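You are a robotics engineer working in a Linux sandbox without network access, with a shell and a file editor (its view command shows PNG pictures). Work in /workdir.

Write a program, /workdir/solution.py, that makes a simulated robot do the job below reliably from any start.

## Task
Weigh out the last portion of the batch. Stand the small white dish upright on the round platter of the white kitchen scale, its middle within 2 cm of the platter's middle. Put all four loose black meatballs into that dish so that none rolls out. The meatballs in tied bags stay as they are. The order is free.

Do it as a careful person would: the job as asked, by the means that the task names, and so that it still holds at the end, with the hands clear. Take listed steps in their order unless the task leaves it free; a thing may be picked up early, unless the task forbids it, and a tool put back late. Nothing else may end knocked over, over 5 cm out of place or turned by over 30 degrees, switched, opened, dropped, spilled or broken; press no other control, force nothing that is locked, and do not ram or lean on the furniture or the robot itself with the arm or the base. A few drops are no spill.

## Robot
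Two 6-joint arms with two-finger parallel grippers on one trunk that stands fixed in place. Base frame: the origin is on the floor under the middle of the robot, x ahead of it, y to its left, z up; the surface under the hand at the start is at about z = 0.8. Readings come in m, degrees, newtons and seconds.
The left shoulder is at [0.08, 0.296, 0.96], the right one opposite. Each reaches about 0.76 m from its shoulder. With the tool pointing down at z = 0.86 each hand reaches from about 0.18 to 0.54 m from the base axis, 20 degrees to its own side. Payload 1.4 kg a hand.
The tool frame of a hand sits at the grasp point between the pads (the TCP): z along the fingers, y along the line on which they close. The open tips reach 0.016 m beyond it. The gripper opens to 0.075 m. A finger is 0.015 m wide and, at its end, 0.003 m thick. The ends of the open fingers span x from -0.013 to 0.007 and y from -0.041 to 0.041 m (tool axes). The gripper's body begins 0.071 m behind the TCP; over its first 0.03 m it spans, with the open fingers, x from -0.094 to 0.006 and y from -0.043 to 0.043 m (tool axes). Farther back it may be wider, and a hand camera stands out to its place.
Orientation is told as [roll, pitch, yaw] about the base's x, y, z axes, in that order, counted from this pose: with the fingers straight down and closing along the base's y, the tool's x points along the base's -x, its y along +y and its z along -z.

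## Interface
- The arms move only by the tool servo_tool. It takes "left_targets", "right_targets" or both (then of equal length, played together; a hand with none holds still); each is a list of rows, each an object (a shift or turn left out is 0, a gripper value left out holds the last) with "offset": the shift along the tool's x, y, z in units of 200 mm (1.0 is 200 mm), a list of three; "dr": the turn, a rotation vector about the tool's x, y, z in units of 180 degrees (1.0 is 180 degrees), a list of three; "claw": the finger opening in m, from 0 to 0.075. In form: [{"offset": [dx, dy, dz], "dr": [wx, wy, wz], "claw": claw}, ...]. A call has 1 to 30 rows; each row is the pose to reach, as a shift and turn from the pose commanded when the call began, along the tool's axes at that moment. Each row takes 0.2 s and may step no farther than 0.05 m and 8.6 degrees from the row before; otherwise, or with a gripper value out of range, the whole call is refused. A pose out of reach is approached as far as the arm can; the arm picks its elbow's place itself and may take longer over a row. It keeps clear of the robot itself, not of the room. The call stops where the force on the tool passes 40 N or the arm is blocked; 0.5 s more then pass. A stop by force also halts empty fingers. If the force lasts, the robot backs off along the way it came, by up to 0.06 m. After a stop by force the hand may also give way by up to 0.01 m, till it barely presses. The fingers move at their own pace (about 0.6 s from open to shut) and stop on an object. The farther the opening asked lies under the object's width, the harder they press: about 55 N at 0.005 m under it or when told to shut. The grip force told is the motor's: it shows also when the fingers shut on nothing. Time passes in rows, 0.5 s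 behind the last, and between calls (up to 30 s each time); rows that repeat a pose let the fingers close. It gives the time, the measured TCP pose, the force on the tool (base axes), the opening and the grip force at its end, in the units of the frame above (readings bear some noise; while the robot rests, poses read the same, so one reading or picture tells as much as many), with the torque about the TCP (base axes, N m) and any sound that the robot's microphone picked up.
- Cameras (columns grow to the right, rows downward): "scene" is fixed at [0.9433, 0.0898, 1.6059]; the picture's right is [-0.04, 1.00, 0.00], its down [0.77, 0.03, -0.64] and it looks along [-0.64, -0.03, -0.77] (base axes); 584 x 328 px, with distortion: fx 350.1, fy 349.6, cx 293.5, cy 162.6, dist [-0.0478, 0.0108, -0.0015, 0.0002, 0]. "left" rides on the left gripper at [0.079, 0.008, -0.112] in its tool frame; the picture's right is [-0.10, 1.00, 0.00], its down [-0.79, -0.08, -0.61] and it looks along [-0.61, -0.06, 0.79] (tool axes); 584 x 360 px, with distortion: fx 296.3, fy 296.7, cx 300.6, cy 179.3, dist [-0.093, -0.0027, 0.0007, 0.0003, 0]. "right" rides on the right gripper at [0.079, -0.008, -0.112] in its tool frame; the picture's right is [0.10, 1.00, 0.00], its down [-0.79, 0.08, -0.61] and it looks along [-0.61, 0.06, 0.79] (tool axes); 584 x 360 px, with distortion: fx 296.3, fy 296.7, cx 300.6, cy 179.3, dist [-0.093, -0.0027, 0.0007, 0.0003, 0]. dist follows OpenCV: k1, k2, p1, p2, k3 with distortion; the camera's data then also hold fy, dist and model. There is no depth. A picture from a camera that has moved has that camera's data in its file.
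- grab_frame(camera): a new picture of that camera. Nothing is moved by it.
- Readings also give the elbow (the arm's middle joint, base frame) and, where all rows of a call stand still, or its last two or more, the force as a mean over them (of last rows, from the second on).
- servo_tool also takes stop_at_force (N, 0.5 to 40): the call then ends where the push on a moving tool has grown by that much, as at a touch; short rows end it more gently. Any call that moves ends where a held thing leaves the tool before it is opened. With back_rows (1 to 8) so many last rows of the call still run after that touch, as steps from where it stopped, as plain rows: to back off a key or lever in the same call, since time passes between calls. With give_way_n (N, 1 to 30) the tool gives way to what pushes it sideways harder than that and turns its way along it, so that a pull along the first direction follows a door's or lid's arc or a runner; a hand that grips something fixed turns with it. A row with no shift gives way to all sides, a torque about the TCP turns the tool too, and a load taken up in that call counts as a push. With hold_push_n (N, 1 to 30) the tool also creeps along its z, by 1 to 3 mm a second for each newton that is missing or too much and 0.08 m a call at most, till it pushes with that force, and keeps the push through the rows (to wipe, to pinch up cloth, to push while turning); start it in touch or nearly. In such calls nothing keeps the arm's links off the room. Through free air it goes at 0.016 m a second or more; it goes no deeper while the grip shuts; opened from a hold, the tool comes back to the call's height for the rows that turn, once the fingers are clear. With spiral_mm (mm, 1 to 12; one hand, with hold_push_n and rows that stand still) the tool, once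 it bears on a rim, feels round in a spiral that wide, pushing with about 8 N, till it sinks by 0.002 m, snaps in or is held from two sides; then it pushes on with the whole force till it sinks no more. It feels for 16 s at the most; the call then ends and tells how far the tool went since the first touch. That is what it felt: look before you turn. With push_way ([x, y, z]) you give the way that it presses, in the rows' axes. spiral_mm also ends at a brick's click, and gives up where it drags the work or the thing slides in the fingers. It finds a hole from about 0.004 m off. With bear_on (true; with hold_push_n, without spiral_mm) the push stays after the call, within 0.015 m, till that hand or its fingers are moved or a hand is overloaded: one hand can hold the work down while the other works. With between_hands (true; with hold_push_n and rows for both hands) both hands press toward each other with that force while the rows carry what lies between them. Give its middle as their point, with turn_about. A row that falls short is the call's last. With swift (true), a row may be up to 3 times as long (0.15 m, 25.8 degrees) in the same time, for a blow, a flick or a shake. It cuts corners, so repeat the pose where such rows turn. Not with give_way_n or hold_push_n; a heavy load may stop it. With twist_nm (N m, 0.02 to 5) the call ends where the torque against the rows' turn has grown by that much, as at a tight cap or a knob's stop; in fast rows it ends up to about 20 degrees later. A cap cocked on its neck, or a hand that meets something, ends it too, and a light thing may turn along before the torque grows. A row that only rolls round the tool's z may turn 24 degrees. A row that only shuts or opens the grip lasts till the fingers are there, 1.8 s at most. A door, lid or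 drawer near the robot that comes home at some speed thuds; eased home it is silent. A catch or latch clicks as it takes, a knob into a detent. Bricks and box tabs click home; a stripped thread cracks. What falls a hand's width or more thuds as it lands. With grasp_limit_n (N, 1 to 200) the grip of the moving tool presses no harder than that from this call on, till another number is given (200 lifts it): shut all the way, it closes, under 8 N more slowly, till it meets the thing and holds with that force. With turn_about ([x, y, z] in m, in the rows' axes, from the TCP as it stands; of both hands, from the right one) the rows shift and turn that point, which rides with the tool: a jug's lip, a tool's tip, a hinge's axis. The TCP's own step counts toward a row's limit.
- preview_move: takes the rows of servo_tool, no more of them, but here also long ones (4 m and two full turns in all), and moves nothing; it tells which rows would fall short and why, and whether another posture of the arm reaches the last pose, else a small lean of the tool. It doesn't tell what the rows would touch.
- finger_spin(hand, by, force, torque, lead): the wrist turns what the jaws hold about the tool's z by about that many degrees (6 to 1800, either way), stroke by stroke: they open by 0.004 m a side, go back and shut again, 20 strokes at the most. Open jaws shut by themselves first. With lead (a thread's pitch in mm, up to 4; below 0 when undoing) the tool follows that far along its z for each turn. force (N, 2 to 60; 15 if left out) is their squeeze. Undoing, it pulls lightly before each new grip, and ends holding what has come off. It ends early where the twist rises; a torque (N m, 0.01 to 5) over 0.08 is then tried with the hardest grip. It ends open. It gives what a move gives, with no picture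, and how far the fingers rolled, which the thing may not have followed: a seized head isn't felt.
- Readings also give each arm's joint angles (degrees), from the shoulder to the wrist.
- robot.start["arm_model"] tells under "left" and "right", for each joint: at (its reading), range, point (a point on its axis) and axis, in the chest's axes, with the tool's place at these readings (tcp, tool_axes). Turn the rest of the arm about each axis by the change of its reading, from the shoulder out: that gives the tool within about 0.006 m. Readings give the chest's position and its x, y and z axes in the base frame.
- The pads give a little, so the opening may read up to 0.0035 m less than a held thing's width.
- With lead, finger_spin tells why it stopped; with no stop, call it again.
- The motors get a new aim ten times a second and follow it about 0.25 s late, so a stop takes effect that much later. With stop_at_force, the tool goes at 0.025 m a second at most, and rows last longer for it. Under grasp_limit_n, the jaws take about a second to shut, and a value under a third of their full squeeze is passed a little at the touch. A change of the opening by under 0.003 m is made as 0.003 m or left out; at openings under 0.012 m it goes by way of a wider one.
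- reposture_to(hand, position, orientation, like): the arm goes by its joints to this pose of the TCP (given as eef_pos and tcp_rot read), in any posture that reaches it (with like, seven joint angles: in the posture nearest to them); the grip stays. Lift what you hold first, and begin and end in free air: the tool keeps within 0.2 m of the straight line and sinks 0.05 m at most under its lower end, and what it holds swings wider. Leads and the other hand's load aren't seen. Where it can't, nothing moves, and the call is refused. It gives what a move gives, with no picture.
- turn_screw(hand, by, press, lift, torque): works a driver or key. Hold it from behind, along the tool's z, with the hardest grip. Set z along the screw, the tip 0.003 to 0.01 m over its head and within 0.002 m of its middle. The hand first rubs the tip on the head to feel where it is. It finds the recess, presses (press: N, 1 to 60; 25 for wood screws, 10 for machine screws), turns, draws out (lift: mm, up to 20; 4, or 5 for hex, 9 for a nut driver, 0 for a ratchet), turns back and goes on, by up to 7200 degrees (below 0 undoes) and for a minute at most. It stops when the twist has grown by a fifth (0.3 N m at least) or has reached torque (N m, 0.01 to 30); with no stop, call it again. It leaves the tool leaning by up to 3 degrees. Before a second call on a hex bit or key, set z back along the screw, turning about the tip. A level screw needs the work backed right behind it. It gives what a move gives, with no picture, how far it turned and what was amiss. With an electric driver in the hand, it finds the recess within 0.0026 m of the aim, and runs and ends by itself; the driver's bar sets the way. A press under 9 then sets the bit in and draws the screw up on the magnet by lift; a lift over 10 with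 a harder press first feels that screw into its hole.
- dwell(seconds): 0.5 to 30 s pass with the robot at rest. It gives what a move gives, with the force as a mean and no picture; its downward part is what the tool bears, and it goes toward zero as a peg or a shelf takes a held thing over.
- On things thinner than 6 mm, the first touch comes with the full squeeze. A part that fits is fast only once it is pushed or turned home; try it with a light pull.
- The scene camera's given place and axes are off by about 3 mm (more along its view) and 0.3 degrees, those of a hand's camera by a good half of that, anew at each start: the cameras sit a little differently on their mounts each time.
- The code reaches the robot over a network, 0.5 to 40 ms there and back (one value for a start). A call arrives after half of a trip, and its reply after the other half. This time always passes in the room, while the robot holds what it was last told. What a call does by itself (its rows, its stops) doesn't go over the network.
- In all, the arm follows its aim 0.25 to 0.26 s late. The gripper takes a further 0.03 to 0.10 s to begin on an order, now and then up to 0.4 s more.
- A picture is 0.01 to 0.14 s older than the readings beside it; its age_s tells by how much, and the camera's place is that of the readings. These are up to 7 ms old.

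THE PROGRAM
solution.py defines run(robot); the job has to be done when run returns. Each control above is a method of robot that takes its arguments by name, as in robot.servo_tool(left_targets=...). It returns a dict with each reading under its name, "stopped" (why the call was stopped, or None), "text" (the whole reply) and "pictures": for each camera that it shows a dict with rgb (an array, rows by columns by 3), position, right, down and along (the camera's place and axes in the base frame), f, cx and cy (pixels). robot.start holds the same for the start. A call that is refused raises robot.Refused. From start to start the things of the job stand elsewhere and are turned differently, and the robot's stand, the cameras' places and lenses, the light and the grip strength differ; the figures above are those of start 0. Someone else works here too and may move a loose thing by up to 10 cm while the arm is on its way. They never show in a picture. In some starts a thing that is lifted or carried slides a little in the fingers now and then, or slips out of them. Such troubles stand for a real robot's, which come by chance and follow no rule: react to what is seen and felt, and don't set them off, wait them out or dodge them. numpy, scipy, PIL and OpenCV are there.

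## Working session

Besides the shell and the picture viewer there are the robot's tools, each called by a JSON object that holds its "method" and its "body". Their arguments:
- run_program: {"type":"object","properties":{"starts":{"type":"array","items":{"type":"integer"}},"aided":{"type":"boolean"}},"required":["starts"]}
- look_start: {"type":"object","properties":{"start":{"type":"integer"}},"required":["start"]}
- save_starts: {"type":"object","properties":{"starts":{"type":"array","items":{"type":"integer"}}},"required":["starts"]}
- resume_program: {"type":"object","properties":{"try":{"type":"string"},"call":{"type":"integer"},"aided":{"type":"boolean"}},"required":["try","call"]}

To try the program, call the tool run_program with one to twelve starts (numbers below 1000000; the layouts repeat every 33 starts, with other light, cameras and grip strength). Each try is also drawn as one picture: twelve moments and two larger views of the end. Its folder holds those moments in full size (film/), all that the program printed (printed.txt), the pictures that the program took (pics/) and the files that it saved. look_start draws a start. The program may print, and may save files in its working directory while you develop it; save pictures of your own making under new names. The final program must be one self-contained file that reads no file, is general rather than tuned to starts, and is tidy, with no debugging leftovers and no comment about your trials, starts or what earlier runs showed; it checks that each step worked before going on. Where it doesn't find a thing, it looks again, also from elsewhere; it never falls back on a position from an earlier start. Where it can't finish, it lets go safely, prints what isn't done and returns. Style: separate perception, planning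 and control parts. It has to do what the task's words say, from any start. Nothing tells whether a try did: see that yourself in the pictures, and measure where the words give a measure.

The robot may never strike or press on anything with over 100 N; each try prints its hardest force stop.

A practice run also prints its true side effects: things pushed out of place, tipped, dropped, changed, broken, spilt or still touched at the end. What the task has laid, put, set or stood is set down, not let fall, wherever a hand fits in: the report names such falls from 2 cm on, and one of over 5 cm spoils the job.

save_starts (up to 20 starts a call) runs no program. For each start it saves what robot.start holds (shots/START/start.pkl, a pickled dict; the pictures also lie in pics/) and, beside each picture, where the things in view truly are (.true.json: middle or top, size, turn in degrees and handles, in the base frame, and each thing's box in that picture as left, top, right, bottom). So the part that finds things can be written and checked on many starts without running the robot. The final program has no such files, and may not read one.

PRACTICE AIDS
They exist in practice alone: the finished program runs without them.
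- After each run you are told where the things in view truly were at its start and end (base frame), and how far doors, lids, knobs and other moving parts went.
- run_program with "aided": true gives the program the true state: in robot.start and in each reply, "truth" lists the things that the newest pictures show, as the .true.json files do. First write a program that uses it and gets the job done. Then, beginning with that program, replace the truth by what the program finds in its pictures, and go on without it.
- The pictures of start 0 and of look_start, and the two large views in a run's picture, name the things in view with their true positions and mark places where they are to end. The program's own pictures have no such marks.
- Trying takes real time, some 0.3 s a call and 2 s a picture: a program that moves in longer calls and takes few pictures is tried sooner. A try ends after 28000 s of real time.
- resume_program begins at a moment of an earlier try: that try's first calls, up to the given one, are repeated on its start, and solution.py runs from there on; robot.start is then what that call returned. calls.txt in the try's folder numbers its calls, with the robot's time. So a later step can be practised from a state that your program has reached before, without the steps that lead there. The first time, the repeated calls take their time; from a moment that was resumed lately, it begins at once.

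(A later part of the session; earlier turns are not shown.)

```bash
cd /workdir/dev && cat src/d_planning.py src/e_control.py
```

```text
# ====================================================================== planning

# A pose of the tool at a thing: the TCP's offset from the thing, the tool's axes, the way from there
# to where the approach begins, and the opening that the fingers have room for.
Grip = namedtuple('Grip', 'offset axes retreat opening')


class Setback(Exception):
    """A step can't be done or didn't work."""


class Slip(Setback):
    """The fingers have lost what they were to hold."""


class Obstacles:
    """The things that the hand and its load have to keep clear of."""

    def __init__(self, estimate, balls=(), without=()):
        self.poses = {name: estimate[name] for name in estimate.known - {'ball', *without}}
        self.balls = list(balls)

    def distance(self, points):
        """Signed distances of points from the things. A floor counts as a little farther than it is."""
        z = points[..., 2]
        gaps = [z - TABLE + 0.002, np.maximum(SIDE_LIMIT - points[..., 1], z - SIDE_HEIGHT)]
        if 'tray' in self.poses:
            local = to_local(self.poses['tray'], points)
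            inset = -box_distance(local, TRAY_BOX)
            gaps.append(self.from_section(inset, local[..., 2], TRAY_SECTION))
        if 'dish' in self.poses:
            local = to_local(self.poses['dish'], points)
            radius = np.linalg.norm(local[..., :2], axis=-1)
            gaps.append(self.from_section(radius, local[..., 2], DISH_SECTION) - DISH_WALL / 2)
        if 'scale' in self.poses:
            local = to_local(self.poses['scale'], points)
            gaps.append(np.maximum(box_distance(local - [SCALE_OFFSET, 0, 0], SCALE_BOX), local[..., 2] - PLATTER_HEIGHT))
        gaps += [np.linalg.norm(points - ball, axis=-1) - BALL_RADIUS + 0.002 for ball in self.balls]
        return np.min(gaps, 0)

    @staticmethod
    def from_section(across, z, section):
        beneath = z < np.interp(across, *section.T, left=-1, right=-1)
        return section_distance(across, z, section) * np.where(beneath, -1, 1)

    def room(self, tcps, axes, points):
        """The least distance of points in the tool frame from the things, for each tool pose."""
        return self.distance(points @ np.swapaxes(axes, 1, 2) + tcps[:, None]).min(1)


def combinations(*ranges):
    return [values.ravel() for values in np.meshgrid(*ranges, indexing='ij')]


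def angle_between(axes, other):
    return np.degrees(np.linalg.norm(rotvec_of(axes @ other.T), axis=-1))


def ball_points():
    return BALL_RADIUS * unit(np.array([way for way in itertools.product((-1.0, 0.0, 1.0), repeat=3) if any(way)]))


def dish_points():
    profile = [(0.022, 0.0), *(DISH_SECTION[1:] + [DISH_WALL / 2, 0])]
    return np.vstack([radius * ring(12) + z * UP for radius, z in profile])


def serving_spots(served):
    """Spots for the next ball in the dish's frame, and costs that grow as they leave less room for four in a ring."""
    spots = 0.02 * ring(24) + (DISH_FLOOR + BALL_RADIUS) * UP
    gaps = np.linalg.norm(spots[:, None] - served, axis=-1)
    misfits = [sum((np.roll(gaps[:, i], 6 * corner) for i, corner in enumerate(corners)), np.zeros(len(spots)))
               for corners in itertools.permutations((1, 2, 3), len(served))]
    lifts = np.sqrt(np.maximum((2 * BALL_RADIUS) ** 2 - gaps ** 2, 0)).max(1, initial=0)
    return spots, lifts, 300 * np.min(misfits, 0) + 300 * lifts


class Planner:
    """Plans from the arm's present joint angles, with the arm and the things as they are now estimated."""

    def __init__(self, kinematics, joints, obstacles):
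        self.kinematics, self.joints, self.obstacles = kinematics, joints, obstacles
        self.tcp, self.axes = kinematics.forward(joints)

    def choose(self, thing, offsets, axes, retreats, costs, opening, wanted=0.007, least=-0.002):
        """The cost and the best of these grips. What is lacking of the wanted room adds steeply to the costs."""
        costs = costs + 0.012 * angle_between(axes, self.axes)
        points, best = hand_points(opening), (np.inf, None)
        for batch in np.array_split(np.argsort(costs), len(costs) // 150 + 1):
            if costs[batch[0]] >= best[0]:
                break
            usable = np.ones(len(batch), bool)
            for share in (0, 1):
                q, reached = self.kinematics.inverse(thing + offsets[batch] + share * retreats[batch], axes[batch])
                usable &= reached & self.kinematics.at_ease(q)
            batch = batch[usable]
            if len(batch):
                room = np.min([self.obstacles.room(thing + offsets[batch] + share * retreats[batch], axes[batch], points)
                               for share in (0, 0.15, 0.35, 0.65)], 0)
                lacking = 1000 * np.maximum(wanted - room, 0)
                totals = np.where(room > least, costs[batch] + 0.7 * lacking + 0.3 * lacking ** 2, np.inf)
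                i = batch[totals.argmin()]
                best = min(best, (totals.min(), Grip(offsets[i], axes[i], retreats[i], opening)), key=lambda pair: pair[0])
        return best

    @staticmethod
    def best_of(choices, purpose):
        cost, grip = min(choices, key=lambda pair: pair[0])
        if np.isinf(cost):
            raise Setback(f'no room or reach to {purpose}')
        return grip

    def orientations(self, place, headings, pitches, leans):
        """Axes of the tool at a place, and a cost that grows as they depart from straight down."""
        heading, pitch, lean = combinations(headings, pitches, leans)
        costs = 0.005 * np.abs(heading) + 0.04 * np.abs(pitch) + 0.08 * np.abs(lean)
        return tool_axes(self.kinematics.heading(place) + heading, pitch, lean), costs

    def lookout(self, place, distance):
        """Joint angles at which the hand's camera has a clear view of a place."""
        axes, costs = self.orientations(place, (-30, 0, 30), range(0, 60, 4), (0,))
        offsets = -axes @ [0.15 * distance, 0, distance]
        grip = self.best_of([self.choose(place, offsets, axes, 0 * offsets, costs, FULLY_OPEN, 0.03, 0.02)], 'look')
        return self.joints_at(place + grip.offset, grip.axes)

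    def take_ball(self, ball):
        axes, costs = self.orientations(ball, range(-90, 91, 10), range(-15, 51, 3), (-12, -6, 0, 6, 12))
        retreats = -axes[..., 2] * (0.062 / -axes[:, 2, 2])[:, None]
        options = [(BALL_GRIP, 0.044, 0.0), (BALL_GRIP, 0.038, 1.5), (BALL_GRIP + [0.002, 0, 0.001], 0.038, 2.5)]
        return self.best_of([self.choose(ball, -axes @ point, axes, retreats, costs + extra, opening)
                             for point, opening, extra in options], 'take a meatball')

    def serve_ball(self, dish, served, held, width):
        """Where and how to let go of a ball that is held at this point of the tool: far spots first, and low."""
        spots, lifts, crowding = serving_spots(served)
        crowding -= 100 * spots @ self.bearing(dish[:3])[0]
        axes, costs = self.orientations(dish[:3], range(-90, 91, 15), range(0, 51, 6), (-24, -12, 0, 12, 24))
        which, drop, way = combinations(np.argsort(crowding)[:8], (0.006, 0.009, 0.012, 0.015), range(len(axes)))
        drop = np.maximum(drop, lifts[which] + 0.001)
        centres = to_base(dish, spots[which]) + drop[:, None] * UP
        retreats = 0.045 * unit(UP - 1.5 * axes[way, :, 2])
        choice = self.choose(dish[:3], centres - dish[:3] - axes[way] @ held, axes[way], retreats,
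                             0.6 * costs[way] + crowding[which] + 450 * drop, width + 0.008, 0.0055)
        return self.best_of([choice], 'set the meatball into the dish')

    def take_dish(self, dish, goal):
        """A pinch on the rim, with the fingers along the wall, that also lets the dish be set down at the goal."""
        azimuth, spin = combinations(range(0, 360, 5), (-90, 90))
        around = turn_about(2, azimuth)
        axes = around @ turn_about(1, RIM_SLOPE) @ turn_about(2, spin) @ DOWN_POSE
        offsets = around @ RIM_POINT - axes @ RIM_GRIP
        outward = turn(-10 * self.bearing(goal)[1])
        q, reached = self.kinematics.inverse(goal + offsets @ outward.T, outward @ axes)
        reached &= self.kinematics.at_ease(q)
        costs = np.array([0.0 if reached[spin == way].any() else 20.0 for way in spin])
        tilt = axes_of(np.append(dish[:5], 0))
        axes, offsets = tilt @ axes, offsets @ tilt.T
        costs += 0.02 * np.abs(self.kinematics.inverse(dish[:3] + offsets, axes)[0][:, 5])
        retreats = -0.06 * axes[..., 2]
        return self.best_of([self.choose(dish[:3], offsets, axes, retreats, costs + extra, opening, 0.005, -0.005)
                             for opening, extra in ((0.028, 0.0), (0.02, 1.5), (0.014, 4.0))], 'take the dish')

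    def set_dish(self, goal, dish):
        """The tool's pose that stands the held dish, now at this pose, on the goal, as level as the reach allows."""
        outward, sideways = self.bearing(goal)
        yaw, tilt, short = combinations(range(0, 360, 6), (0, 3, 6, 9, 12), (0.0, 0.004, 0.008))
        level = turn(-tilt[:, None] * sideways) @ turn_about(2, yaw) @ axes_of(dish).T
        feet = DISH_SECTION[1, 0] * np.sin(np.radians(tilt))[:, None] * UP - short[:, None] * outward
        axes, offsets = level @ self.axes, feet + level @ (self.tcp - dish[:3])
        retreats = np.tile(0.025 * UP - 0.012 * outward, (len(axes), 1))
        return self.best_of([self.choose(goal, offsets, axes, retreats, 0.7 * tilt + 700 * short, 0.02, 0.004)],
                            'set the dish down')

    def bearing(self, place):
        """The level directions away from the shoulder, and to the left of that, at a place."""
        return turn_about(2, self.kinematics.heading(place)).T[:2]

    def joints_at(self, tcp, axes):
        q, reached = self.kinematics.inverse(tcp, axes)
        if not np.all(reached):
            raise Setback('a pose is out of reach')
        return q

    def line(self, tcp, swing=0.0):
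        """A joint path that takes the tool along a straight line while the fingers swing outward."""
        shares = np.linspace(0, 1, 7)[1:, None]
        sideways = self.bearing(self.tcp)[1]
        return self.joints_at(self.tcp + shares * (tcp - self.tcp), turn(-swing * shares * sideways) @ self.axes)

    def rise(self, shift):
        """A straight joint path upward, along which the fingers swing outward as far as the reach calls for."""
        for swing in range(0, 30, 2):
            try:
                return self.line(self.tcp + shift, swing)
            except Setback:
                continue
        return np.array([self.joints - shift[2] / 0.008 * SHOULDER])

    def transit(self, goal, points):
        """A joint path to the goal, arched by the shoulder no more than it takes to clear the things."""
        shares = np.linspace(0, 1, 21)[:, None]
        paths = [self.joints + shares * (goal - self.joints) - arch * np.sin(np.pi * shares) ** 0.6 * SHOULDER
                 for arch in (0, 2, 4, 6, 9, 12, 16, 22)]
        for path in paths:
            room = self.obstacles.room(*self.kinematics.forward(path), points)
            if np.all(room >= np.minimum(0.018, np.interp(shares[:, 0], (0, 1), room[[0, -1]])) - 0.002):
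                return path[1:]
        raise Setback('no clear path')

# ======================================================================= control

class Arm:
    """Moves an arm along joint paths.

    A joint trails its command by its play, so the command leads the aim by that much; at a reversal
    the lead changes over gradually. What the joints still miss their aim by is learned as a bias,
    which holds through short moves.
    """

    PLAY = np.array([0.18, 0.78, 0.27, 0.35, 0.25, 0.27])
    LEAD_RATE = np.array([4.0, 2.0, 1.5, 1.5, 4.0, 4.0])
    BIAS_GAIN = 0.65
    LEAST_STEP = 0.003
    TOUCH, PINCH, NO_LIMIT = 0.35, 0.95, 200
    SQUEEZE_DOUBT = 0.8

    def __init__(self, robot, hand):
        self.robot, self.hand = robot, hand
        self.kinematics = Kinematics(robot.start, hand)
        self.read(robot.start)
        self.start_afresh()

    def start_afresh(self):
        self.aim, self.lead, self.bias = self.joints, np.zeros(6), np.zeros(6)

    def read(self, reply):
        self.joints = np.array(reply[f'{self.hand}_joint angles'])[self.kinematics.used]
        self.opening, self.squeeze = reply[f'{self.hand}_opening'], reply[f'{self.hand}_grip_force']

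    def send(self, rows, **options):
        try:
            reply = self.robot.servo_tool(**{f'{self.hand}_targets': rows}, **options)
        except self.robot.Refused as refusal:
            raise Setback(f'a move was refused ({refusal})') from refusal
        self.read(reply)
        return reply

    def move(self, commands):
        """Go through these commands, of which the first is the present one."""
        tcps, axes = self.kinematics.forward(commands)
        reply = self.send([{'offset': (shift / 0.2).tolist(), 'dr': (twist / np.pi).tolist()}
                           for shift, twist in zip((tcps[1:] - tcps[0]) @ axes[0], rotvec_of(axes[0].T @ axes[1:]))])
        if reply['stopped'] or 'out of reach' in reply['text']:
            self.start_afresh()
            raise (Slip if 'left the tool' in reply['text'] else Setback)(reply['stopped'] or 'a row was out of reach')

    def rows_along(self, commands, step):
        """Commands at even steps along these, the first and the last included."""
        tcps, axes = self.kinematics.forward(commands)
        turned = np.degrees(np.linalg.norm(rotvec_of(axes[1:] @ np.swapaxes(axes[:-1], 1, 2)), axis=1))
        lengths = np.maximum(np.linalg.norm(np.diff(tcps, axis=0), axis=1) / step, turned / 5.5)
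        marks = np.append(0, np.cumsum(lengths + 1e-6))
        times = np.append(np.linspace(0, marks[-1], int(marks[-1]) + 2), marks[-1])
        return np.stack([np.interp(times, marks, column) for column in commands.T], -1)

    def follow(self, path, step, blocked=False):
        """Go along a joint path in rows no longer than step. A miss that came from being blocked fades out."""
        kept = np.clip(1.5 - np.abs(path - self.joints).max(1, keepdims=True) / 16, 0, 1)
        if blocked:
            kept *= np.linspace(0.8, 0, len(path))[:, None]
        biases = kept * (self.bias + self.BIAS_GAIN * (self.aim - self.bias - self.joints))
        commands = [self.aim + self.lead]
        for aim, share in itertools.product(path + biases, (0.25, 1.0)):
            change = share * (aim - self.aim)
            self.aim, self.lead = self.aim + change, np.clip(self.lead + self.LEAD_RATE * change, -self.PLAY, self.PLAY)
            commands.append(self.aim + self.lead)
        self.bias = biases[-1]
        rows = self.rows_along(np.array(commands), step)
        try:
            for first in range(0, len(rows) - 1, 30):
                self.move(rows[first:first + 31])
        except Slip:
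            if not self.grips():
                raise
            self.follow(path[np.abs(path - self.joints).max(1).argmin():], step)
        if np.linalg.norm(np.subtract(*self.kinematics.forward(np.array([path[-1], self.joints]))[0])) > 0.025:
            raise Setback('the hand did not arrive')

    def set_fingers(self, opening):
        self.send([{'claw': float(opening)}], grasp_limit_n=self.NO_LIMIT)

    def shut(self, force):
        """Close the fingers on a hard thing with no more than this force, and let them settle."""
        self.send([{'claw': 0.0}], grasp_limit_n=force)
        self.read(self.robot.dwell(seconds=0.7))

    def mean_squeeze(self, *limits):
        """The grip force, averaged over as many readings as it takes to tell it from these limits."""
        readings = [self.squeeze]
        while len(readings) < 2 or (len(readings) < 8 and self.SQUEEZE_DOUBT / np.sqrt(len(readings))
                                    > np.abs(np.mean(readings) - limits).min() / np.clip(max(readings), 0.25, 1)):
            self.read(self.robot.dwell(seconds=0.5))
            readings.append(self.squeeze)
        return np.mean(readings)

    def grips(self):
        """Whether the fingers press on something."""
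        return self.squeeze > 2 * self.TOUCH or self.mean_squeeze(self.TOUCH) > 0.75 * self.TOUCH

    def pinch(self, widest, narrowest):
        """Take a soft thing of about such a width lightly, and tell whether it was there.

        The fingers overshoot if they close any farther once they touch. So every try is their one
        least step from just clear of the thing, and a try that comes out too loose is begun anew.
        """
        wide = widest + self.LEAST_STEP
        while wide > narrowest + self.LEAST_STEP:
            self.set_fingers(wide)
            for _ in range(2):
                self.set_fingers(self.opening - 0.85 * self.LEAST_STEP)
            squeeze = self.mean_squeeze(self.TOUCH, self.PINCH)
            if squeeze > self.PINCH:
                return True
            wide = min(self.opening + (0.005 if squeeze > self.TOUCH else 0.004), wide - 0.0006)
        return False
```

```bash
cd /workdir/dev && cat src/f_job.py
```

```text
# =========================================================================== job

# A thing in the fingers: its points, its origin and its upright in the tool frame, and where it was taken.
Load = namedtuple('Load', 'name points origin upright home')


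class Job:
    """Looks, does the next step, checks it, and repeats."""

    STEP_LIMIT = 8
    DISH_FORCE = 30

    def __init__(self, robot):
        self.arm, self.other_arm = Arm(robot, 'left'), Arm(robot, 'right')
        self.eyes = Eyes(robot, self.arm, self.other_arm)
        self.load = None
        self.loose, self.served = [], NO_POINTS
        self.delivered = self.setbacks = 0

    @property
    def estimate(self):
        return self.eyes.estimate

    def planner(self, without=()):
        balls = [*self.loose, *to_base(self.estimate['dish'], self.served)]
        if self.holds('dish'):
            balls, without = self.loose, ['dish']
        return Planner(self.estimate.arm(), self.arm.joints, Obstacles(self.estimate, balls, without))

    def tool(self):
        return self.estimate.arm().forward(self.arm.joints)

    def holds(self, name):
        return self.load is not None and self.load.name == name

    # ---- moves

    def travel(self, goal):
        points = np.vstack([hand_points(self.arm.opening), self.load.points if self.load else NO_POINTS])
        self.arm.follow(self.planner().transit(goal, points), 0.016 if self.load else 0.028)

    def hover(self, thing, grip):
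        self.travel(self.planner().joints_at(thing + grip.offset + grip.retreat, grip.axes))

    def slide(self, thing, grip, share):
        """Go along the grip's approach till that share of it is left."""
        self.arm.follow(self.planner().line(thing + grip.offset + share * grip.retreat), 0.008)

    def land(self, thing, grip):
        """Go to the end of the grip's approach without pushing on against anything; give what is still missing."""
        for share in (0.009 / np.linalg.norm(grip.retreat), 0, 0):
            self.slide(thing, grip, share)
            miss = np.linalg.norm(thing + grip.offset + share * grip.retreat - self.tool()[0])
            if miss > 0.008 or (share == 0 and miss < 0.003):
                break
        return np.linalg.norm(thing + grip.offset - self.tool()[0])

    def rise(self, height, way=UP, blocked=False):
        self.arm.follow(self.planner().rise(height * way), 0.01, blocked)

    def open_to(self, opening):
        if abs(opening - self.arm.opening) > 0.003:
            self.arm.set_fingers(opening)

    def park_other_arm(self):
        planner = Planner(self.other_arm.kinematics, self.other_arm.joints, Obstacles(self.estimate))
        lifted = planner.rise(max(PARKING[2] - planner.tcp[2], 0.01) * UP)
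        self.other_arm.follow(np.array([*lifted, planner.joints_at(PARKING, tool_axes(-25, 0))]), 0.03)

    # ---- looking

    def lookouts(self):
        yield np.array([0.36, 0.15, TABLE]), 0.22
        for name, along, distance in (('dish', 0, 0.1), ('tray', -0.09, 0.15)):
            if name in self.estimate.known:
                yield to_base(self.estimate[name], np.array([along, 0, 0.02])), distance
        for x, y in ((0.45, -0.08), (0.3, 0.34), (0.3, 0.0), (0.5, 0.3)):
            yield np.array([x, y, TABLE]), 0.22

    def survey(self):
        """Look from one place after another till the things are found, and a loose ball if one is left."""
        self.estimate.known.discard('ball')
        counted = False
        for place, distance in self.lookouts():
            self.travel(self.planner().lookout(place, distance))
            self.open_to(FULLY_OPEN)
            sights = [self.eyes.look(camera, search=True) for camera in ('scene', 'left')]
            if not self.estimate.known >= {'scale', 'tray', 'dish'}:
                continue
            self.loose = self.eyes.balls(sights, 'tray')
            if not counted:
                self.served, counted = self.eyes.balls_in_dish(sights[0], BALL_COUNT - len(self.loose)), True
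            if not self.loose and min(len(self.served), self.delivered) < BALL_COUNT:
                self.loose = self.eyes.balls(sights, 'elsewhere')
                if not self.loose:
                    continue
            return
        if not counted:
            raise Setback('the scale, the tray or the dish is not to be seen')

    def confirm(self, name):
        """Look again, and give up the step if the thing is in sight and isn't where it was."""
        missed = False
        for camera in ('left', 'scene'):
            sight = self.eyes.look(camera, hidden=self.load.points if self.holds('ball') else NO_POINTS)
            if name in sight.seen:
                return
            missed |= name in sight.missed
        if missed:
            raise Setback(f'the {name} is not where it was')

    def platter(self):
        return to_base(self.estimate['scale'], PLATTER_HEIGHT * UP)

    def dish_is_placed(self, slack):
        offset = self.estimate['dish'][:3] - self.platter()
        return np.linalg.norm(offset[:2]) < slack and abs(offset[2]) < 0.01

    # ---- taking a thing

    def reach_for(self, name, plan):
        """Bring the open fingers round a thing, and look at it twice on the way."""
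        grip = plan()
        self.open_to(grip.opening)
        self.hover(self.estimate[name][:3], grip)
        self.confirm(name)
        grip = plan()
        self.open_to(grip.opening)
        self.hover(self.estimate[name][:3], grip)
        self.slide(self.estimate[name][:3], grip, 0.42)
        self.confirm(name)
        if self.land(self.estimate[name][:3], grip) > 0.006:
            raise Setback(f'something is in the way of the fingers at the {name}')
        return grip

    def note_load(self, name, points, home):
        """Note how a thing with these points of its own lies in the fingers."""
        (tcp, axes), pose = self.tool(), self.estimate[name]
        self.load = Load(name, (to_base(pose, points) - tcp) @ axes, (pose[:3] - tcp) @ axes, axes_of(pose)[:, 2] @ axes, home)

    def load_origin(self):
        tcp, axes = self.tool()
        return tcp + axes @ self.load.origin

    def let_go(self, opening):
        self.load = None
        self.arm.set_fingers(opening)

    # ---- the dish

    def take_dish(self):
        grip = self.reach_for('dish', lambda: self.planner(['dish']).take_dish(self.estimate['dish'], self.platter()))
        self.arm.shut(self.DISH_FORCE)
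        if self.arm.opening > 0.0065:
            self.arm.set_fingers(0.018)
            self.slide(self.estimate['dish'][:3], grip, 0.06)
            self.arm.shut(self.DISH_FORCE)
        self.note_load('dish', dish_points(), self.estimate['dish'][:3])
        self.rise(0.025)
        self.measure_dish_in_hand()

    def measure_dish_in_hand(self):
        tilt = np.cross(UP, self.tool()[1] @ self.load.upright)
        tilt = unit(tilt) * np.degrees(np.arcsin(np.linalg.norm(tilt)))
        self.estimate.place('dish', np.array([*self.load_origin(), *tilt[:2], 0]), Estimate.IN_HAND)
        sight = self.eyes.look('left')
        if 'dish' not in sight.seen:
            raise Setback('the dish is not seen in the fingers')
        self.note_load('dish', dish_points(), self.load.home)

    def stand_dish(self, goal):
        """Stand the held dish on the goal, which is asked for anew after each look."""
        self.hover(goal(), self.planner().set_dish(goal(), self.estimate['dish']))
        self.measure_dish_in_hand()
        grip = self.planner().set_dish(goal(), self.estimate['dish'])
        self.hover(goal(), grip)
        self.slide(goal(), grip, 0.4)
        if self.land(goal(), grip) > 0.012:
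            raise Setback('something is in the way of the dish')
        self.estimate.place('dish', standing(*self.load_origin()[:2], goal()[2]))
        self.let_go(grip.opening)
        self.rise(0.045, -grip.axes[:, 2])

    # ---- the balls

    def take_ball(self):
        self.estimate.place('ball', standing(*self.loose.pop(self.setbacks % len(self.loose))))
        self.reach_for('ball', lambda: self.planner().take_ball(self.estimate['ball'][:3]))
        self.estimate.known.discard('ball')
        if not self.arm.pinch(0.031, 0.021):
            raise Setback('no meatball is between the fingers')
        self.note_load('ball', ball_points(), self.estimate['ball'][:3])
        self.load = self.load._replace(origin=self.load.origin * [1, 0, 1])
        self.rise(0.055)
        self.check_ball_in_hand()

    def check_ball_in_hand(self):
        if not self.arm.grips():
            raise Slip('the meatball has slipped out of the fingers')

    def serve_ball(self):
        grip = self.planner().serve_ball(self.estimate['dish'], self.served[:3], self.load.origin, self.arm.opening + 0.001)
        self.hover(self.estimate['dish'][:3], grip._replace(retreat=1.3 * grip.retreat))
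        for share in (0.5, None):
            self.check_ball_in_hand()
            self.confirm('dish')
            if share:
                self.slide(self.estimate['dish'][:3], grip, share)
        self.land(self.estimate['dish'][:3], grip)
        self.check_ball_in_hand()
        centre = to_local(self.estimate['dish'], self.load_origin())
        if np.linalg.norm(centre[:2]) > DISH_RADIUS - BALL_RADIUS or centre[2] > DISH_HEIGHT + 1.5 * BALL_RADIUS:
            raise Setback('the meatball does not get into the dish')
        self.let_go(grip.opening)
        self.delivered += 1
        self.slide(self.estimate['dish'][:3], grip, 1)

    # ---- setbacks

    def put_back(self):
        """Set the load down where it was taken."""
        home = self.load.home
        if self.holds('dish'):
            self.stand_dish(lambda: home)
            return
        grip = self.planner().take_ball(home + 0.002 * UP)
        self.hover(home, grip)
        self.slide(home, grip, 0.4)
        self.land(home + 0.002 * UP, grip)
        self.let_go(grip.opening)

    def lower_load(self):
        """Let go of the load as low as it gets where it is."""
        for _ in range(3):
            planner = self.planner()
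            points = np.vstack([hand_points(self.arm.opening), self.load.points])
            room = planner.obstacles.room(planner.tcp[None], planner.axes[None], points)[0]
            self.arm.follow(planner.line(planner.tcp - max(room - 0.002, 0) * UP), 0.008)
        self.let_go(self.arm.opening + 0.012)

    def withdraw(self):
        """Take the hand up into free air."""
        if not self.load:
            self.open_to(max(self.arm.opening, 0.02))
        self.rise(np.clip(TABLE + 0.1 - self.tool()[0][2], 0.01, 0.02 if self.holds('dish') else 0.1), blocked=True)

    def attempt(self, step):
        """Do a step, and tell whether it worked."""
        try:
            step()
            return True
        except Setback as setback:
            print(f'Setback: {setback}.')
            if isinstance(setback, Slip):
                self.load = None
            return False

    def recover(self):
        self.setbacks += 1
        self.attempt(self.withdraw)
        if self.load:
            for step in (self.put_back, self.lower_load, lambda: self.let_go(self.arm.opening + 0.012)):
                if self.load:
                    self.attempt(step)
            self.attempt(self.withdraw)

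    # ---- the whole

    def move_dish(self):
        self.take_dish()
        self.stand_dish(self.platter)

    def move_ball(self):
        self.take_ball()
        self.serve_ball()

    def next_step(self):
        if not self.dish_is_placed(0.016 if len(self.served) else 0.011):
            return self.move_dish
        return self.move_ball if self.loose else None

    def report(self):
        undone = []
        if not (self.estimate.known >= {'scale', 'dish'} and self.dish_is_placed(0.02)):
            undone.append("the dish is not seen in the middle of the scale's platter")
        if self.loose or len(self.served) < BALL_COUNT:
            undone.append(f'only {len(self.served)} of the {BALL_COUNT} meatballs are seen in the dish')
        print(f"Not done: {'; '.join(undone)}." if undone else 'Done: the dish stands on the platter with all the meatballs.')

    def run(self):
        self.attempt(self.park_other_arm)
        for steps_left in range(self.STEP_LIMIT, -1, -1):
            if self.attempt(self.survey):
                step = self.next_step()
                if step is None or not steps_left:
                    break
                if self.attempt(step):
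                    continue
            self.recover()
        self.report()


def run(robot):
    Job(robot).run()
```

```bash
cd /workdir/dev && cat debug_tail.py show.py mkres.py t_end4.py && ls && ls ../runs | tail -30
```

```text
# ---- practice-only logging
import pickle as _pk, time as _time, traceback as _tb
np.set_printoptions(precision=1, suppress=True, linewidth=200)
_LOG, _PICS, _NOW = [], [], {'t': 0, 'truth': {}}
def _say(*a): _LOG.append('%6.1f ' % _NOW['t'] + ' '.join(str(x) for x in a))
def _truth(r):
    if 'truth' in r:
        T = {}
        for t in r['truth']: T.setdefault(t['name'], []).append(t)
        _NOW['truth'] = T
def _wrap(cls, name, after=None, before=None):
    f = getattr(cls, name)
    def g(self, *a, **k):
        if before: before(self, *a, **k)
        r = f(self, *a, **k)
        if after: after(self, r, *a, **k)
        return r
    setattr(cls, name, g)
def _sent(self, r, rows, **o):
    _NOW['t'] = r['time']; _NOW['n'] = _NOW.get('n', 0) + 1
    extra = [l for l in r['text'].split('\n') if l and not l.startswith(('time', 'left_', 'right_', 'chest', 'left joints allow', 'right joints allow', 'truth'))]
    if (extra or r['stopped']) and 'claw' not in rows[0]: _say('TEXT', r['stopped'], str(extra)[:400])
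    if 'claw' in rows[0]: _say('  claw %.3f -> %.4f grip %s' % (rows[0]['claw'], self.opening, r[self.hand + '_grip_force']))
    _NOW['F'] = r[self.hand + '_contact_force']
def _moved(self, r, path, *a, **k):
    _say('  move', self.hand, self.kinematics.forward(self.joints)[0] * 1e3, 'miss', (self.kinematics.forward(self.joints)[0] - self.kinematics.forward(path[-1])[0]) * 1e3, 'F', _NOW['F'], 'open %.4f sq %.1f' % (self.opening, self.squeeze), 'sag', self.aim - self.joints)
def _landed(self, r, thing, grip):
    _say('  LANDED', (self.tool()[0] - thing - grip.offset) * 1e3, 'ang %.1f' % angle_between(self.tool()[1], grip.axes), 'F', _NOW['F'])
def _indish(self, r, sight, *a):
    _say('  in dish', np.round(r[:, :2] * 1e3).astype(int).tolist())
    for P in _PICS[-2:]:
        if P['free'] is sight.camera.free: P['balls'] += list(to_base(self.estimate['dish'], r))
def _prelook(self, camera, **k):
    _NOW['pre'] = self.estimate.arm().forward(self.arm.joints); _NOW['st'] = self.estimate.state.copy(); _NOW['fits'] = []
def _looked(self, sight, camera, **k):
    E = self.estimate; p, R = E.arm().forward(self.arm.joints); p0, R0 = _NOW['pre']
    th = ' '.join('%s%s' % (n[0], np.round((E[n][:3] - _NOW['st'][E.ROWS[n]][:3]) * 1e3, 1).tolist()) for n in ('dish', 'ball') if n in sight.seen)
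    _say('LOOK #%d' % (len(_PICS)), camera, 'arm', (p - p0) * 1e3, '%.1fdeg' % np.degrees(np.linalg.norm(rotvec_of(R @ R0.T))), th, ' / '.join(' '.join('%s%.2f' % (n[0], x) for n, x in f.items()) for f in _NOW['fits'] if f), 'MISSED %s' % sight.missed if sight.missed else '')
    _PICS.append(dict(camera=camera, picture=_NOW['pic'], q=self.arm.joints.copy(), opening=self.arm.opening, free=sight.camera.free, mount=self.mount, state=E.state.copy(), cov=E.cov.copy(), known=set(E.known), t=_NOW['t'], truth=_NOW['truth'], balls=[], step=_NOW.get('step')))
def _balls(self, r, sights, place, *a):
    _say('  balls', place, [np.round(b * 1e3).astype(int).tolist() for b in r])
    for P in _PICS[-2:]: P['balls'] += list(r)
def _planned(name):
    def f(self, g, thing, *a):
        p = np.asarray(thing)[:3] + g.offset
        room = min(self.obstacles.room((p + k * g.retreat)[None], g.axes[None], hand_points(g.opening))[0] for k in (0, .15, .35, .65))
        if name == 'serve_ball': _say('  spot', (g.offset + g.axes @ a[1]) * 1e3, 'held', a[1] * 1e3)
        _say('  plan', name, 'at', np.asarray(thing)[:3] * 1e3, 'off', g.offset * 1e3, 'tilt %.0f lean %.0f open %.0f room %.1f' % (np.degrees(np.arccos(-g.axes[2, 2])), np.degrees(np.arcsin(g.axes[2, 1])), g.opening * 1e3, room * 1e3), 'q', self.kinematics.inverse(p, g.axes)[0].round())
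    return f
_wrap(Arm, 'send', _sent); _wrap(Arm, 'follow', _moved); _wrap(Job, 'land', _landed); _wrap(Eyes, 'balls_in_dish', _indish)
_wrap(Eyes, 'look', _looked, _prelook); _wrap(Eyes, 'balls', _balls)
_wrap(Estimate, 'fitted', lambda s, r, *a: _NOW.setdefault('fits', []).append(r[1]))
for _n in ('take_ball', 'serve_ball', 'take_dish', 'set_dish'): _wrap(Planner, _n, _planned(_n))
for _n in ('survey', 'take_dish', 'stand_dish', 'take_ball', 'serve_ball', 'recover', 'put_back', 'lower_load'):
    _wrap(Job, _n, None, lambda s, *a, _n=_n, **k: (_NOW.update(step=_n), _say('==', _n, 'call', _NOW.get('n', 0))))
_wrap(Arm, 'pinch', lambda s, r, *a: _say('  PINCHED', r, '%.4f' % s.opening, 'dq', s.joints - _NOW['q0']), lambda s, *a: _NOW.update(q0=s.joints))
_wrap(Job, 'measure_dish_in_hand', lambda s, r: _say('  in hand', s.load.origin * 1e3, 'up', s.load.upright * 100, 'tilt', s.estimate['dish'][3:5], 'foot', s.estimate['dish'][:3] * 1e3))
_attempt = Job.attempt
def _attempted(self, step):
    def logged():
        try: step()
        except Setback as e:
            _say('SETBACK', e, '<', ' '.join(f.name for f in _tb.extract_tb(e.__traceback__) if f.name not in ('g', 'logged'))); raise
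    return _attempt(self, logged)
Job.attempt = _attempted
_run = run
class _Robot:
    def __init__(s, robot): s.r = robot
    def __getattr__(s, n): return getattr(s.r, n)
    def dwell(s, seconds):
        r = s.r.dwell(seconds=seconds); _NOW['n'] = _NOW.get('n', 0) + 1; _NOW['t'] = r['time']; _say('  settled %.4f grip %s' % (r['left_opening'], r['left_grip_force'])); return r
    def grab_frame(s, camera):
        r = s.r.grab_frame(camera=camera); _NOW['pic'] = r['pictures'][camera]; _NOW['n'] = _NOW.get('n', 0) + 1; _truth(r); return r
def run(robot):
    t = _time.time()
    try:
        _run(_Robot(robot))
    except BaseException:
        _say(_tb.format_exc()); raise
    finally:
        _say('real %.0f s, cpu %.0f s' % (_time.time() - t, _time.process_time()))
        open('dbg.txt', 'w').write('\n'.join(_LOG) + '\n')
        for P in _PICS: P['picture'] = dict(P['picture'], rgb=cv2.imencode('.png', P['picture']['rgb'])[1]); P['free'] = cv2.imencode('.png', P['free'])[1]
        _pk.dump(({k: v for k, v in robot.start.items() if k != 'pictures'}, _PICS), open('pics.pkl', 'wb'))
import sys,glob
from common import *
exec(source('abc'))
def read(run):
    import os
    d=f'/workdir/runs/{run}' if os.path.isdir(f'/workdir/runs/{run}') else glob.glob(f'/workdir/runs/{run}*')[0]; st,P=pickle.load(open(d+'/pics.pkl','rb'))
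    for p in P: p['picture']['rgb']=cv2.imdecode(p['picture']['rgb'],1); p['free']=cv2.imdecode(p['free'],0)
    return st,P
def restore(st,p):
    E=Estimate(Kinematics(st,'left')); E.state=p['state'].copy(); E.cov=p['cov'].copy(); E.known=set(p['known'])
    v=View(p['picture'],p['q'] if p['camera']=='left' else None); v.free=p['free']
    if p['camera']=='left':
        t,A=E.kinematics.forward(p['q']); v=v.placed(*p.get('mount',((v.position-t)@A,A.T@v.axes)))
    return E,v
if __name__=='__main__':
    st,P=read(sys.argv[1]); ims=[]; raw='raw' in sys.argv
    for i in [int(a) for a in sys.argv[2:] if a.lstrip('-').isdigit()]:
        p=P[i]; E,v=restore(st,p); im=p['picture']['rgb'].copy() if raw or not E.known else overlay(p['picture']['rgb'],E,v,sorted(E.known),1,extra=p['balls'])
        cv2.putText(im,f"{i} {p['step']}",(3,im.shape[0]-6),0,.5,(255,255,0),1); ims.append(im)
    save('a.png',grid(ims,3 if len(ims)>4 else 2))
"""mkres.py RUN DELIVERED : write x_res.py, a hook that lets the program take over in a resumed try"""
import pickle,sys,json,numpy as np
st,_=pickle.load(open(f'/workdir/runs/{sys.argv[1]}/pics.pkl','rb'))
keep={k:st[k] for k in ('arm_model','chest axes','chest position')}
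open('x_res.py','w').write(f'''
_init = Job.__init__
def _init2(self, robot):
    robot.start = dict({keep!r}, **{{k: v for k, v in robot.r.start.items() if k not in ('arm_model', 'pictures')}})
    robot.start['pictures'] = robot.grab_frame('left')['pictures']
    _init(self, robot); self.delivered = {sys.argv[2]}
Job.__init__ = _init2
Job.park_other_arm = lambda self: None
''')
import glob,pickle,sys,numpy as np
FL={'010_7','010_25','057_32','090_29','090_31','080_32','081_32'}
ids={(.029,.026):1,(.029,.023):2,(.028,.024):3,(.027,.025):4}
for pat in sys.argv[1:]:
  for d in sorted(glob.glob(f'/workdir/runs/{pat}*')):
    n=d.split('/')[-1].replace('start','')
    try: st,P=pickle.load(open(d+'/pics.pkl','rb'))
    except Exception: continue
    T=[p['truth'] for p in P if p['camera']=='scene' and len(p['truth'].get('black meatball',[]))==4 and 'dip dish' in p['truth']]
    out=[]
    for t in T:
        c=np.array(t['dip dish'][0]['centre'])
        s=''.join((str(ids[tuple(b['size'][:2])]) if np.hypot(*(np.array(b['centre'])-c)[:2])<.04 else ' abcd'[ids[tuple(b['size'][:2])]]) for b in t['black meatball'])
        if not out or s!=out[-1]: out.append(s)
    print('*' if n in FL else ' ','%-7s'%n,' '.join(out))
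an10.py
an4.py
an5.py
an6.py
an7.py
an8.py
an9.py
ba.pkl
ba.py
build.sh
cam.py
common.py
debug_tail.py
e1.py
e2.py
e3.py
e4.py
e5.py
e6.py
e7.py
errfit.py
g1.py
g2.py
g3.py
kin.py
mini.py
mkres.py
mot.py
plot.py
prep.pkl
prep.py
show.py
src
src_bak_045
src_bak_056
src_v1
src_v2
swap.pkl
t_balls.py
t_box.py
t_box2.py
t_dish.py
t_disp.py
t_end.py
t_end2.py
t_end3.py
t_end4.py
t_end5.py
t_final.py
t_flop.py
t_g2.py
t_grip.py
t_grip2.py
t_grip3.py
t_grip4.py
t_grip5.py
t_grip6.py
t_grip7.py
t_held.py
t_hist.py
t_inn.py
t_order.py
t_plan.py
t_poll.py
t_refit.py
t_search.py
t_seq.py
t_serve.py
t_sq.py
t_tilt.py
t_tour.py
v1.py
x_axes.py
x_grip.py
x_grip2.py
x_res.py
x_rule.py
x_t.py
x_twice.py
075_start7
076_start7
077_start32
078_start32
079_start32
080_start32
081_start32
082_start32
083_start32
084_start32
085_start32
086_start32
087_start7
088_start7
089_start32
090_start26
090_start27
090_start28
090_start29
090_start30
090_start31
091_start26
091_start27
091_start28
092_start32
093_start7
094_start32
095_start32
096_start26
097_start26
```

```bash
cd /workdir/dev && cat common.py t_refit.py; grep -n "LOOK\|SETBACK\|==" ../runs/090_start31/dbg.txt | head -60
```

```text
import pickle, json, numpy as np, cv2
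def load(s):
    return pickle.load(open(f'/workdir/shots/{s}/start.pkl','rb'))
def truth(s):
    out={}
    for c in ('scene','left','right'):
        for t in json.load(open(f'/workdir/shots/{s}/pics/000_{c}.true.json'))['things']:
            out[(t['name'],tuple(t['centre']))]=t
    return list(out.values())
def save(name,rgb): cv2.imwrite('/workdir/view/'+name,np.ascontiguousarray(rgb[...,::-1]))
def grid(ims,nc):
    h=max(i.shape[0] for i in ims); w=max(i.shape[1] for i in ims)
    nr=(len(ims)+nc-1)//nc
    G=np.zeros((nr*h,nc*w,3),np.uint8)
    for k,i in enumerate(ims):
        G[k//nc*h:k//nc*h+i.shape[0],k%nc*w:k%nc*w+i.shape[1]]=i
    return G
def zoom(im,box,k,gain=1.0):
    c=im[box[1]:box[3],box[0]:box[2]].astype(np.float32)
    return np.clip(cv2.resize(c,None,fx=k,fy=k,interpolation=cv2.INTER_CUBIC)*gain,0,255).astype(np.uint8)
def things(s):
    T=truth(s); g=lambda n:[np.array(t['centre']) for t in T if t['name']==n]
    pl=g('scale platter')[0]
    return dict(dish=g('dip dish')[0]+[0,0,.015],platter=pl+[0,0,.004],balls=np.array(g('black meatball')),tray=pl+[.194,.26,.015])
def ticks(im,box,k,step=20):
    for x in range(-(-box[0]//step)*step,box[2],step):
        X=int((x-box[0]+.5)*k); cv2.line(im,(X,0),(X,im.shape[0]),(0,160,255),1); cv2.putText(im,str(x),(X+2,12),0,.4,(255,255,0),1)
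    for y in range(-(-box[1]//step)*step,box[3],step):
        Y=int((y-box[1]+.5)*k); cv2.line(im,(0,Y),(im.shape[1],Y),(0,160,255),1); cv2.putText(im,str(y),(2,Y-2),0,.4,(255,255,0),1)
    return im
def source(parts='ab'):
    import glob
    return '\n'.join(open(f).read() for f in sorted(glob.glob('/workdir/dev/src/*.py')) if f.split('/')[-1][0] in parts)
def overlay(rgb,E,view,names,k=2,box=None,gain=1.0,extra=()):
    cam,P,_=E.edges(view,names); uv=cam.project(P); vis=E.in_sight(cam,P)
    box=box or (0,0,rgb.shape[1],rgb.shape[0]); box=[int(max(0,b)) for b in box]
    rgb=rgb.copy(); edge=cv2.morphologyEx(view.free,cv2.MORPH_GRADIENT,np.ones((2,2)))>0; rgb[edge]=(0,90,200)
    im=zoom(rgb,box,k,gain)
    for p,v in zip((uv-box[:2]+.5)*k-.5,vis):
        if abs(p).max()<5000: cv2.circle(im,tuple(np.round(p).astype(int)),1,(0,255,0) if v else (255,0,0),-1)
    for e in extra:
        p=(cam.project(e)-box[:2]+.5)*k-.5
        if abs(p).max()<5000: cv2.circle(im,tuple(np.round(p).astype(int)),int(cam.scale(e)*.013*k),(255,255,0),1)
    return im
from show import *
np.set_printoptions(precision=1,suppress=True,linewidth=200)
for run in sys.argv[1:]:
  st,P=read(run); out=[]
  for i,p in enumerate(P):
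    if i==0 or p['step']!='serve_ball' or p['camera']!='left': continue
    E,v=restore(st,p); E.state=P[i-1]['state'].copy(); E.cov=P[i-1]['cov'].copy()
    E.loosen('arm',E.DRIFT['arm']); E.loosen('dish',E.DRIFT['dish'])
    t,A=E.arm().forward(p['q']); E.camera(v).cover(t+(BALL_GRIP+.016*np.vstack([np.eye(3),-np.eye(3)]))@A.T,4)
    F,f=E.fitted(v,sorted(E.known-{'ball'}))
    G=copy.deepcopy(E); G.state[G.ROWS['dish'],:2]+=[.02,.01]; _,g=G.fitted(v,sorted(E.known-{'ball'}))
    out.append('%d %.2f (moved %.2f)'%(i,f.get('dish',-1),g.get('dish',-1)))
  print(run,out)
2:   2.8 == survey call 1
4:   4.7 LOOK #0 scene arm [0. 0. 0.] 0.0deg d[380.3, 208.1, 800.0] d0.95 s0.78 t0.90 
5:   4.7 LOOK #1 left arm [-2.4 -8.5  3.5] 4.9deg d[-1.0, 0.3, -0.3] f0.91 / d0.82 s0.88 t0.92 
8:   4.7 == take_dish call 4
12:  10.2 LOOK #2 left arm [-0.2  0.2 -0.8] 0.2deg  d0.15 s0.89 / s0.89 MISSED {'dish'}
13:  10.2 LOOK #3 scene arm [-0.2 -0.1  0. ] 0.0deg  d0.04 s0.78 t0.90 / s0.78 t0.90 MISSED {'dish'}
14:  10.2 SETBACK the dish is not where it was < move_dish take_dish reach_for confirm
15:  10.2 == recover call 8
17:  11.9 == survey call 9
20:  14.6 LOOK #4 scene arm [-0.6 -0.2  0. ] 0.0deg d[25.0, 68.3, 0.3] d0.03 s0.79 t0.90 / s0.79 t0.90 / d0.91 s0.79 t0.90 
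21:  14.6 LOOK #5 left arm [ 0.4 -1.1  1.2] 0.4deg d[-1.2, -0.6, -0.2] f0.82 / d0.79 s0.88 t0.93 
24:  14.6 == take_dish call 13
28:  18.9 LOOK #6 left arm [-0.1  0.1 -0.2] 0.3deg d[-1.3, -0.3, 0.1] d0.89 
32:  22.0 LOOK #7 left arm [-0.2  0.3 -0.4] 0.2deg d[-0.3, 0.3, 0.1] d0.78 
39:  29.6 LOOK #8 left arm [-0.   0.2  0.3] 0.1deg d[1.1, -0.8, 1.2] d0.95 
41:  29.6 == stand_dish call 25
44:  34.5 LOOK #9 left arm [-1.9 -2.7 -5.5] 0.7deg d[-2.6, 1.4, -3.9] d0.82 s0.71 
54:  42.7 == survey call 33
57:  47.0 LOOK #10 scene arm [-0.2 -0.1  0. ] 0.0deg d[1.3, 0.9, -0.0] d0.94 s0.76 t0.90 
58:  47.0 LOOK #11 left arm [-1.8  0.1  2.4] 0.9deg d[0.3, -0.4, 0.2] f0.59 / d0.88 s0.84 t0.76 
61:  47.0 == take_ball call 37
65:  52.1 LOOK #12 left arm [ 9.  -1.9  6.4] 1.1deg d[2.0, -0.8, 0.3] b[-3.9, 1.5, -0.4] b1.00 d1.00 t0.41 
69:  55.4 LOOK #13 left arm [ 0.3  4.1 -2.3] 0.6deg d[1.9, -0.2, 0.1] b0.12 d0.69 t0.46 / d0.73 t0.46 MISSED {'ball'}
70:  55.4 LOOK #14 scene arm [-0.   0.1 -0. ] 0.0deg d[-2.5, 1.4, 0.2] d0.93 s0.75 t0.86 
71:  55.4 SETBACK the ball is not where it was < move_ball take_ball reach_for confirm
72:  55.4 == recover call 44
74:  58.1 == survey call 45
77:  62.0 LOOK #15 scene arm [ 0. -0. -0.] 0.0deg d[-0.1, 0.1, 0.0] d0.94 s0.75 t0.90 
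78:  62.0 LOOK #16 left arm [ 0.1 -0.  -0.1] 0.0deg  f0.76 / s0.41 t0.40 / t0.36 MISSED {'tray', 'scale'}
81:  62.0 == take_ball call 49
85:  69.2 LOOK #17 left arm [-5.1 -3.2  1.1] 0.6deg d[-0.2, 0.1, -0.0] b[0.1, -0.3, 0.1] b0.84 d0.75 s0.85 t0.45 
90:  75.7 LOOK #18 left arm [-1.9  1.8 -2.9] 0.7deg d[-0.5, -0.2, 0.1] b[-0.1, -0.0, -0.1] b0.87 d0.81 s0.73 t0.27 / b0.47 d0.81 s0.72 MISSED {'tray'}
113:  98.5 == serve_ball call 76
117: 104.6 LOOK #19 left arm [ 2.5 -0.4 -3. ] 0.4deg d[-0.6, -1.8, -0.0] d0.88 s0.80 
119: 106.7 LOOK #20 left arm [0.9 0.8 0.7] 0.2deg d[-0.1, -1.0, 0.0] d0.83 s0.91 
127: 115.0 LOOK #21 left arm [-1.7 -1.2 -0.7] 0.5deg d[-0.0, 0.5, 0.0] f0.65 / d0.95 s0.87 
131: 117.3 LOOK #22 left arm [-0.5 -0.1  0. ] 0.3deg d[-0.3, 0.3, 0.0] d0.98 s0.86 
133: 119.5 LOOK #23 left arm [1.5 2.2 0. ] 0.2deg d[0.1, -0.3, 0.0] d0.98 s0.82 
159: 145.2 == survey call 115
162: 148.9 LOOK #24 scene arm [ 0.1  0.2 -0. ] 0.1deg d[1.6, 1.8, -0.0] d0.92 s0.74 t0.91 
163: 148.9 LOOK #25 left arm [-0.  -2.2  3.8] 0.0deg d[-0.1, -1.6, 0.1] d0.62 s0.86 t0.90 
166: 148.9 == take_ball call 119
170: 153.3 LOOK #26 left arm [-1.1 -1.4 -0.2] 0.3deg b[-1.2, 0.0, -0.1] b1.00 t0.83 
174: 157.0 LOOK #27 left arm [ 0.7 -0.4  0.2] 0.2deg b[-0.2, -0.1, -0.0] b1.00 t0.80 
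218: 202.0 == serve_ball call 166
222: 210.8 LOOK #28 left arm [ 0.3  2.1 -3.2] 0.8deg d[-1.7, -0.9, 0.1] d0.84 s0.69 
224: 213.3 LOOK #29 left arm [0.2 0.2 1.2] 0.4deg d[-0.6, 0.2, 0.0] d0.90 s0.80 
230: 219.3 == survey call 174
233: 223.4 LOOK #30 scene arm [0.1 0.2 0. ] 0.1deg d[1.0, 0.9, -0.0] d0.73 s0.74 t0.91 
234: 223.4 LOOK #31 left arm [-0.3 -3.2  1.7] 0.5deg d[1.1, -0.8, 0.1] f0.51 / d0.90 s0.70 t0.79 
237: 223.4 == take_ball call 178
241: 228.3 LOOK #32 left arm [-1.8  1.7  0.8] 0.4deg d[0.8, 0.1, -0.0] b[-0.6, 0.5, -0.1] b1.00 d0.60 t0.54 
245: 232.0 LOOK #33 left arm [-0.1  2.3 -0.1] 0.3deg d[-0.2, 0.3, -0.0] b[0.1, 0.0, 0.0] b1.00 d0.62 t0.64 
275: 261.9 == serve_ball call 211
279: 271.0 LOOK #34 left arm [ 2.4 -1.6 -2.4] 0.6deg d[-1.5, -0.0, 0.0] d0.93 t0.57 
281: 273.5 LOOK #35 left arm [-0.6 -1.  -0. ] 0.3deg d[-0.4, 0.6, 0.0] d0.83 t0.46 
288: 280.4 == survey call 220
291: 284.4 LOOK #36 scene arm [-0.2 -0.  -0.1] 0.0deg d[-0.9, -0.6, 0.0] d0.90 s0.75 t0.89 
292: 284.4 LOOK #37 left arm [ 1.7 -0.   2.9] 0.4deg d[1.3, -1.6, 0.1] f0.87 / d0.87 s0.86 t0.89 
295: 284.4 == take_ball call 224
```

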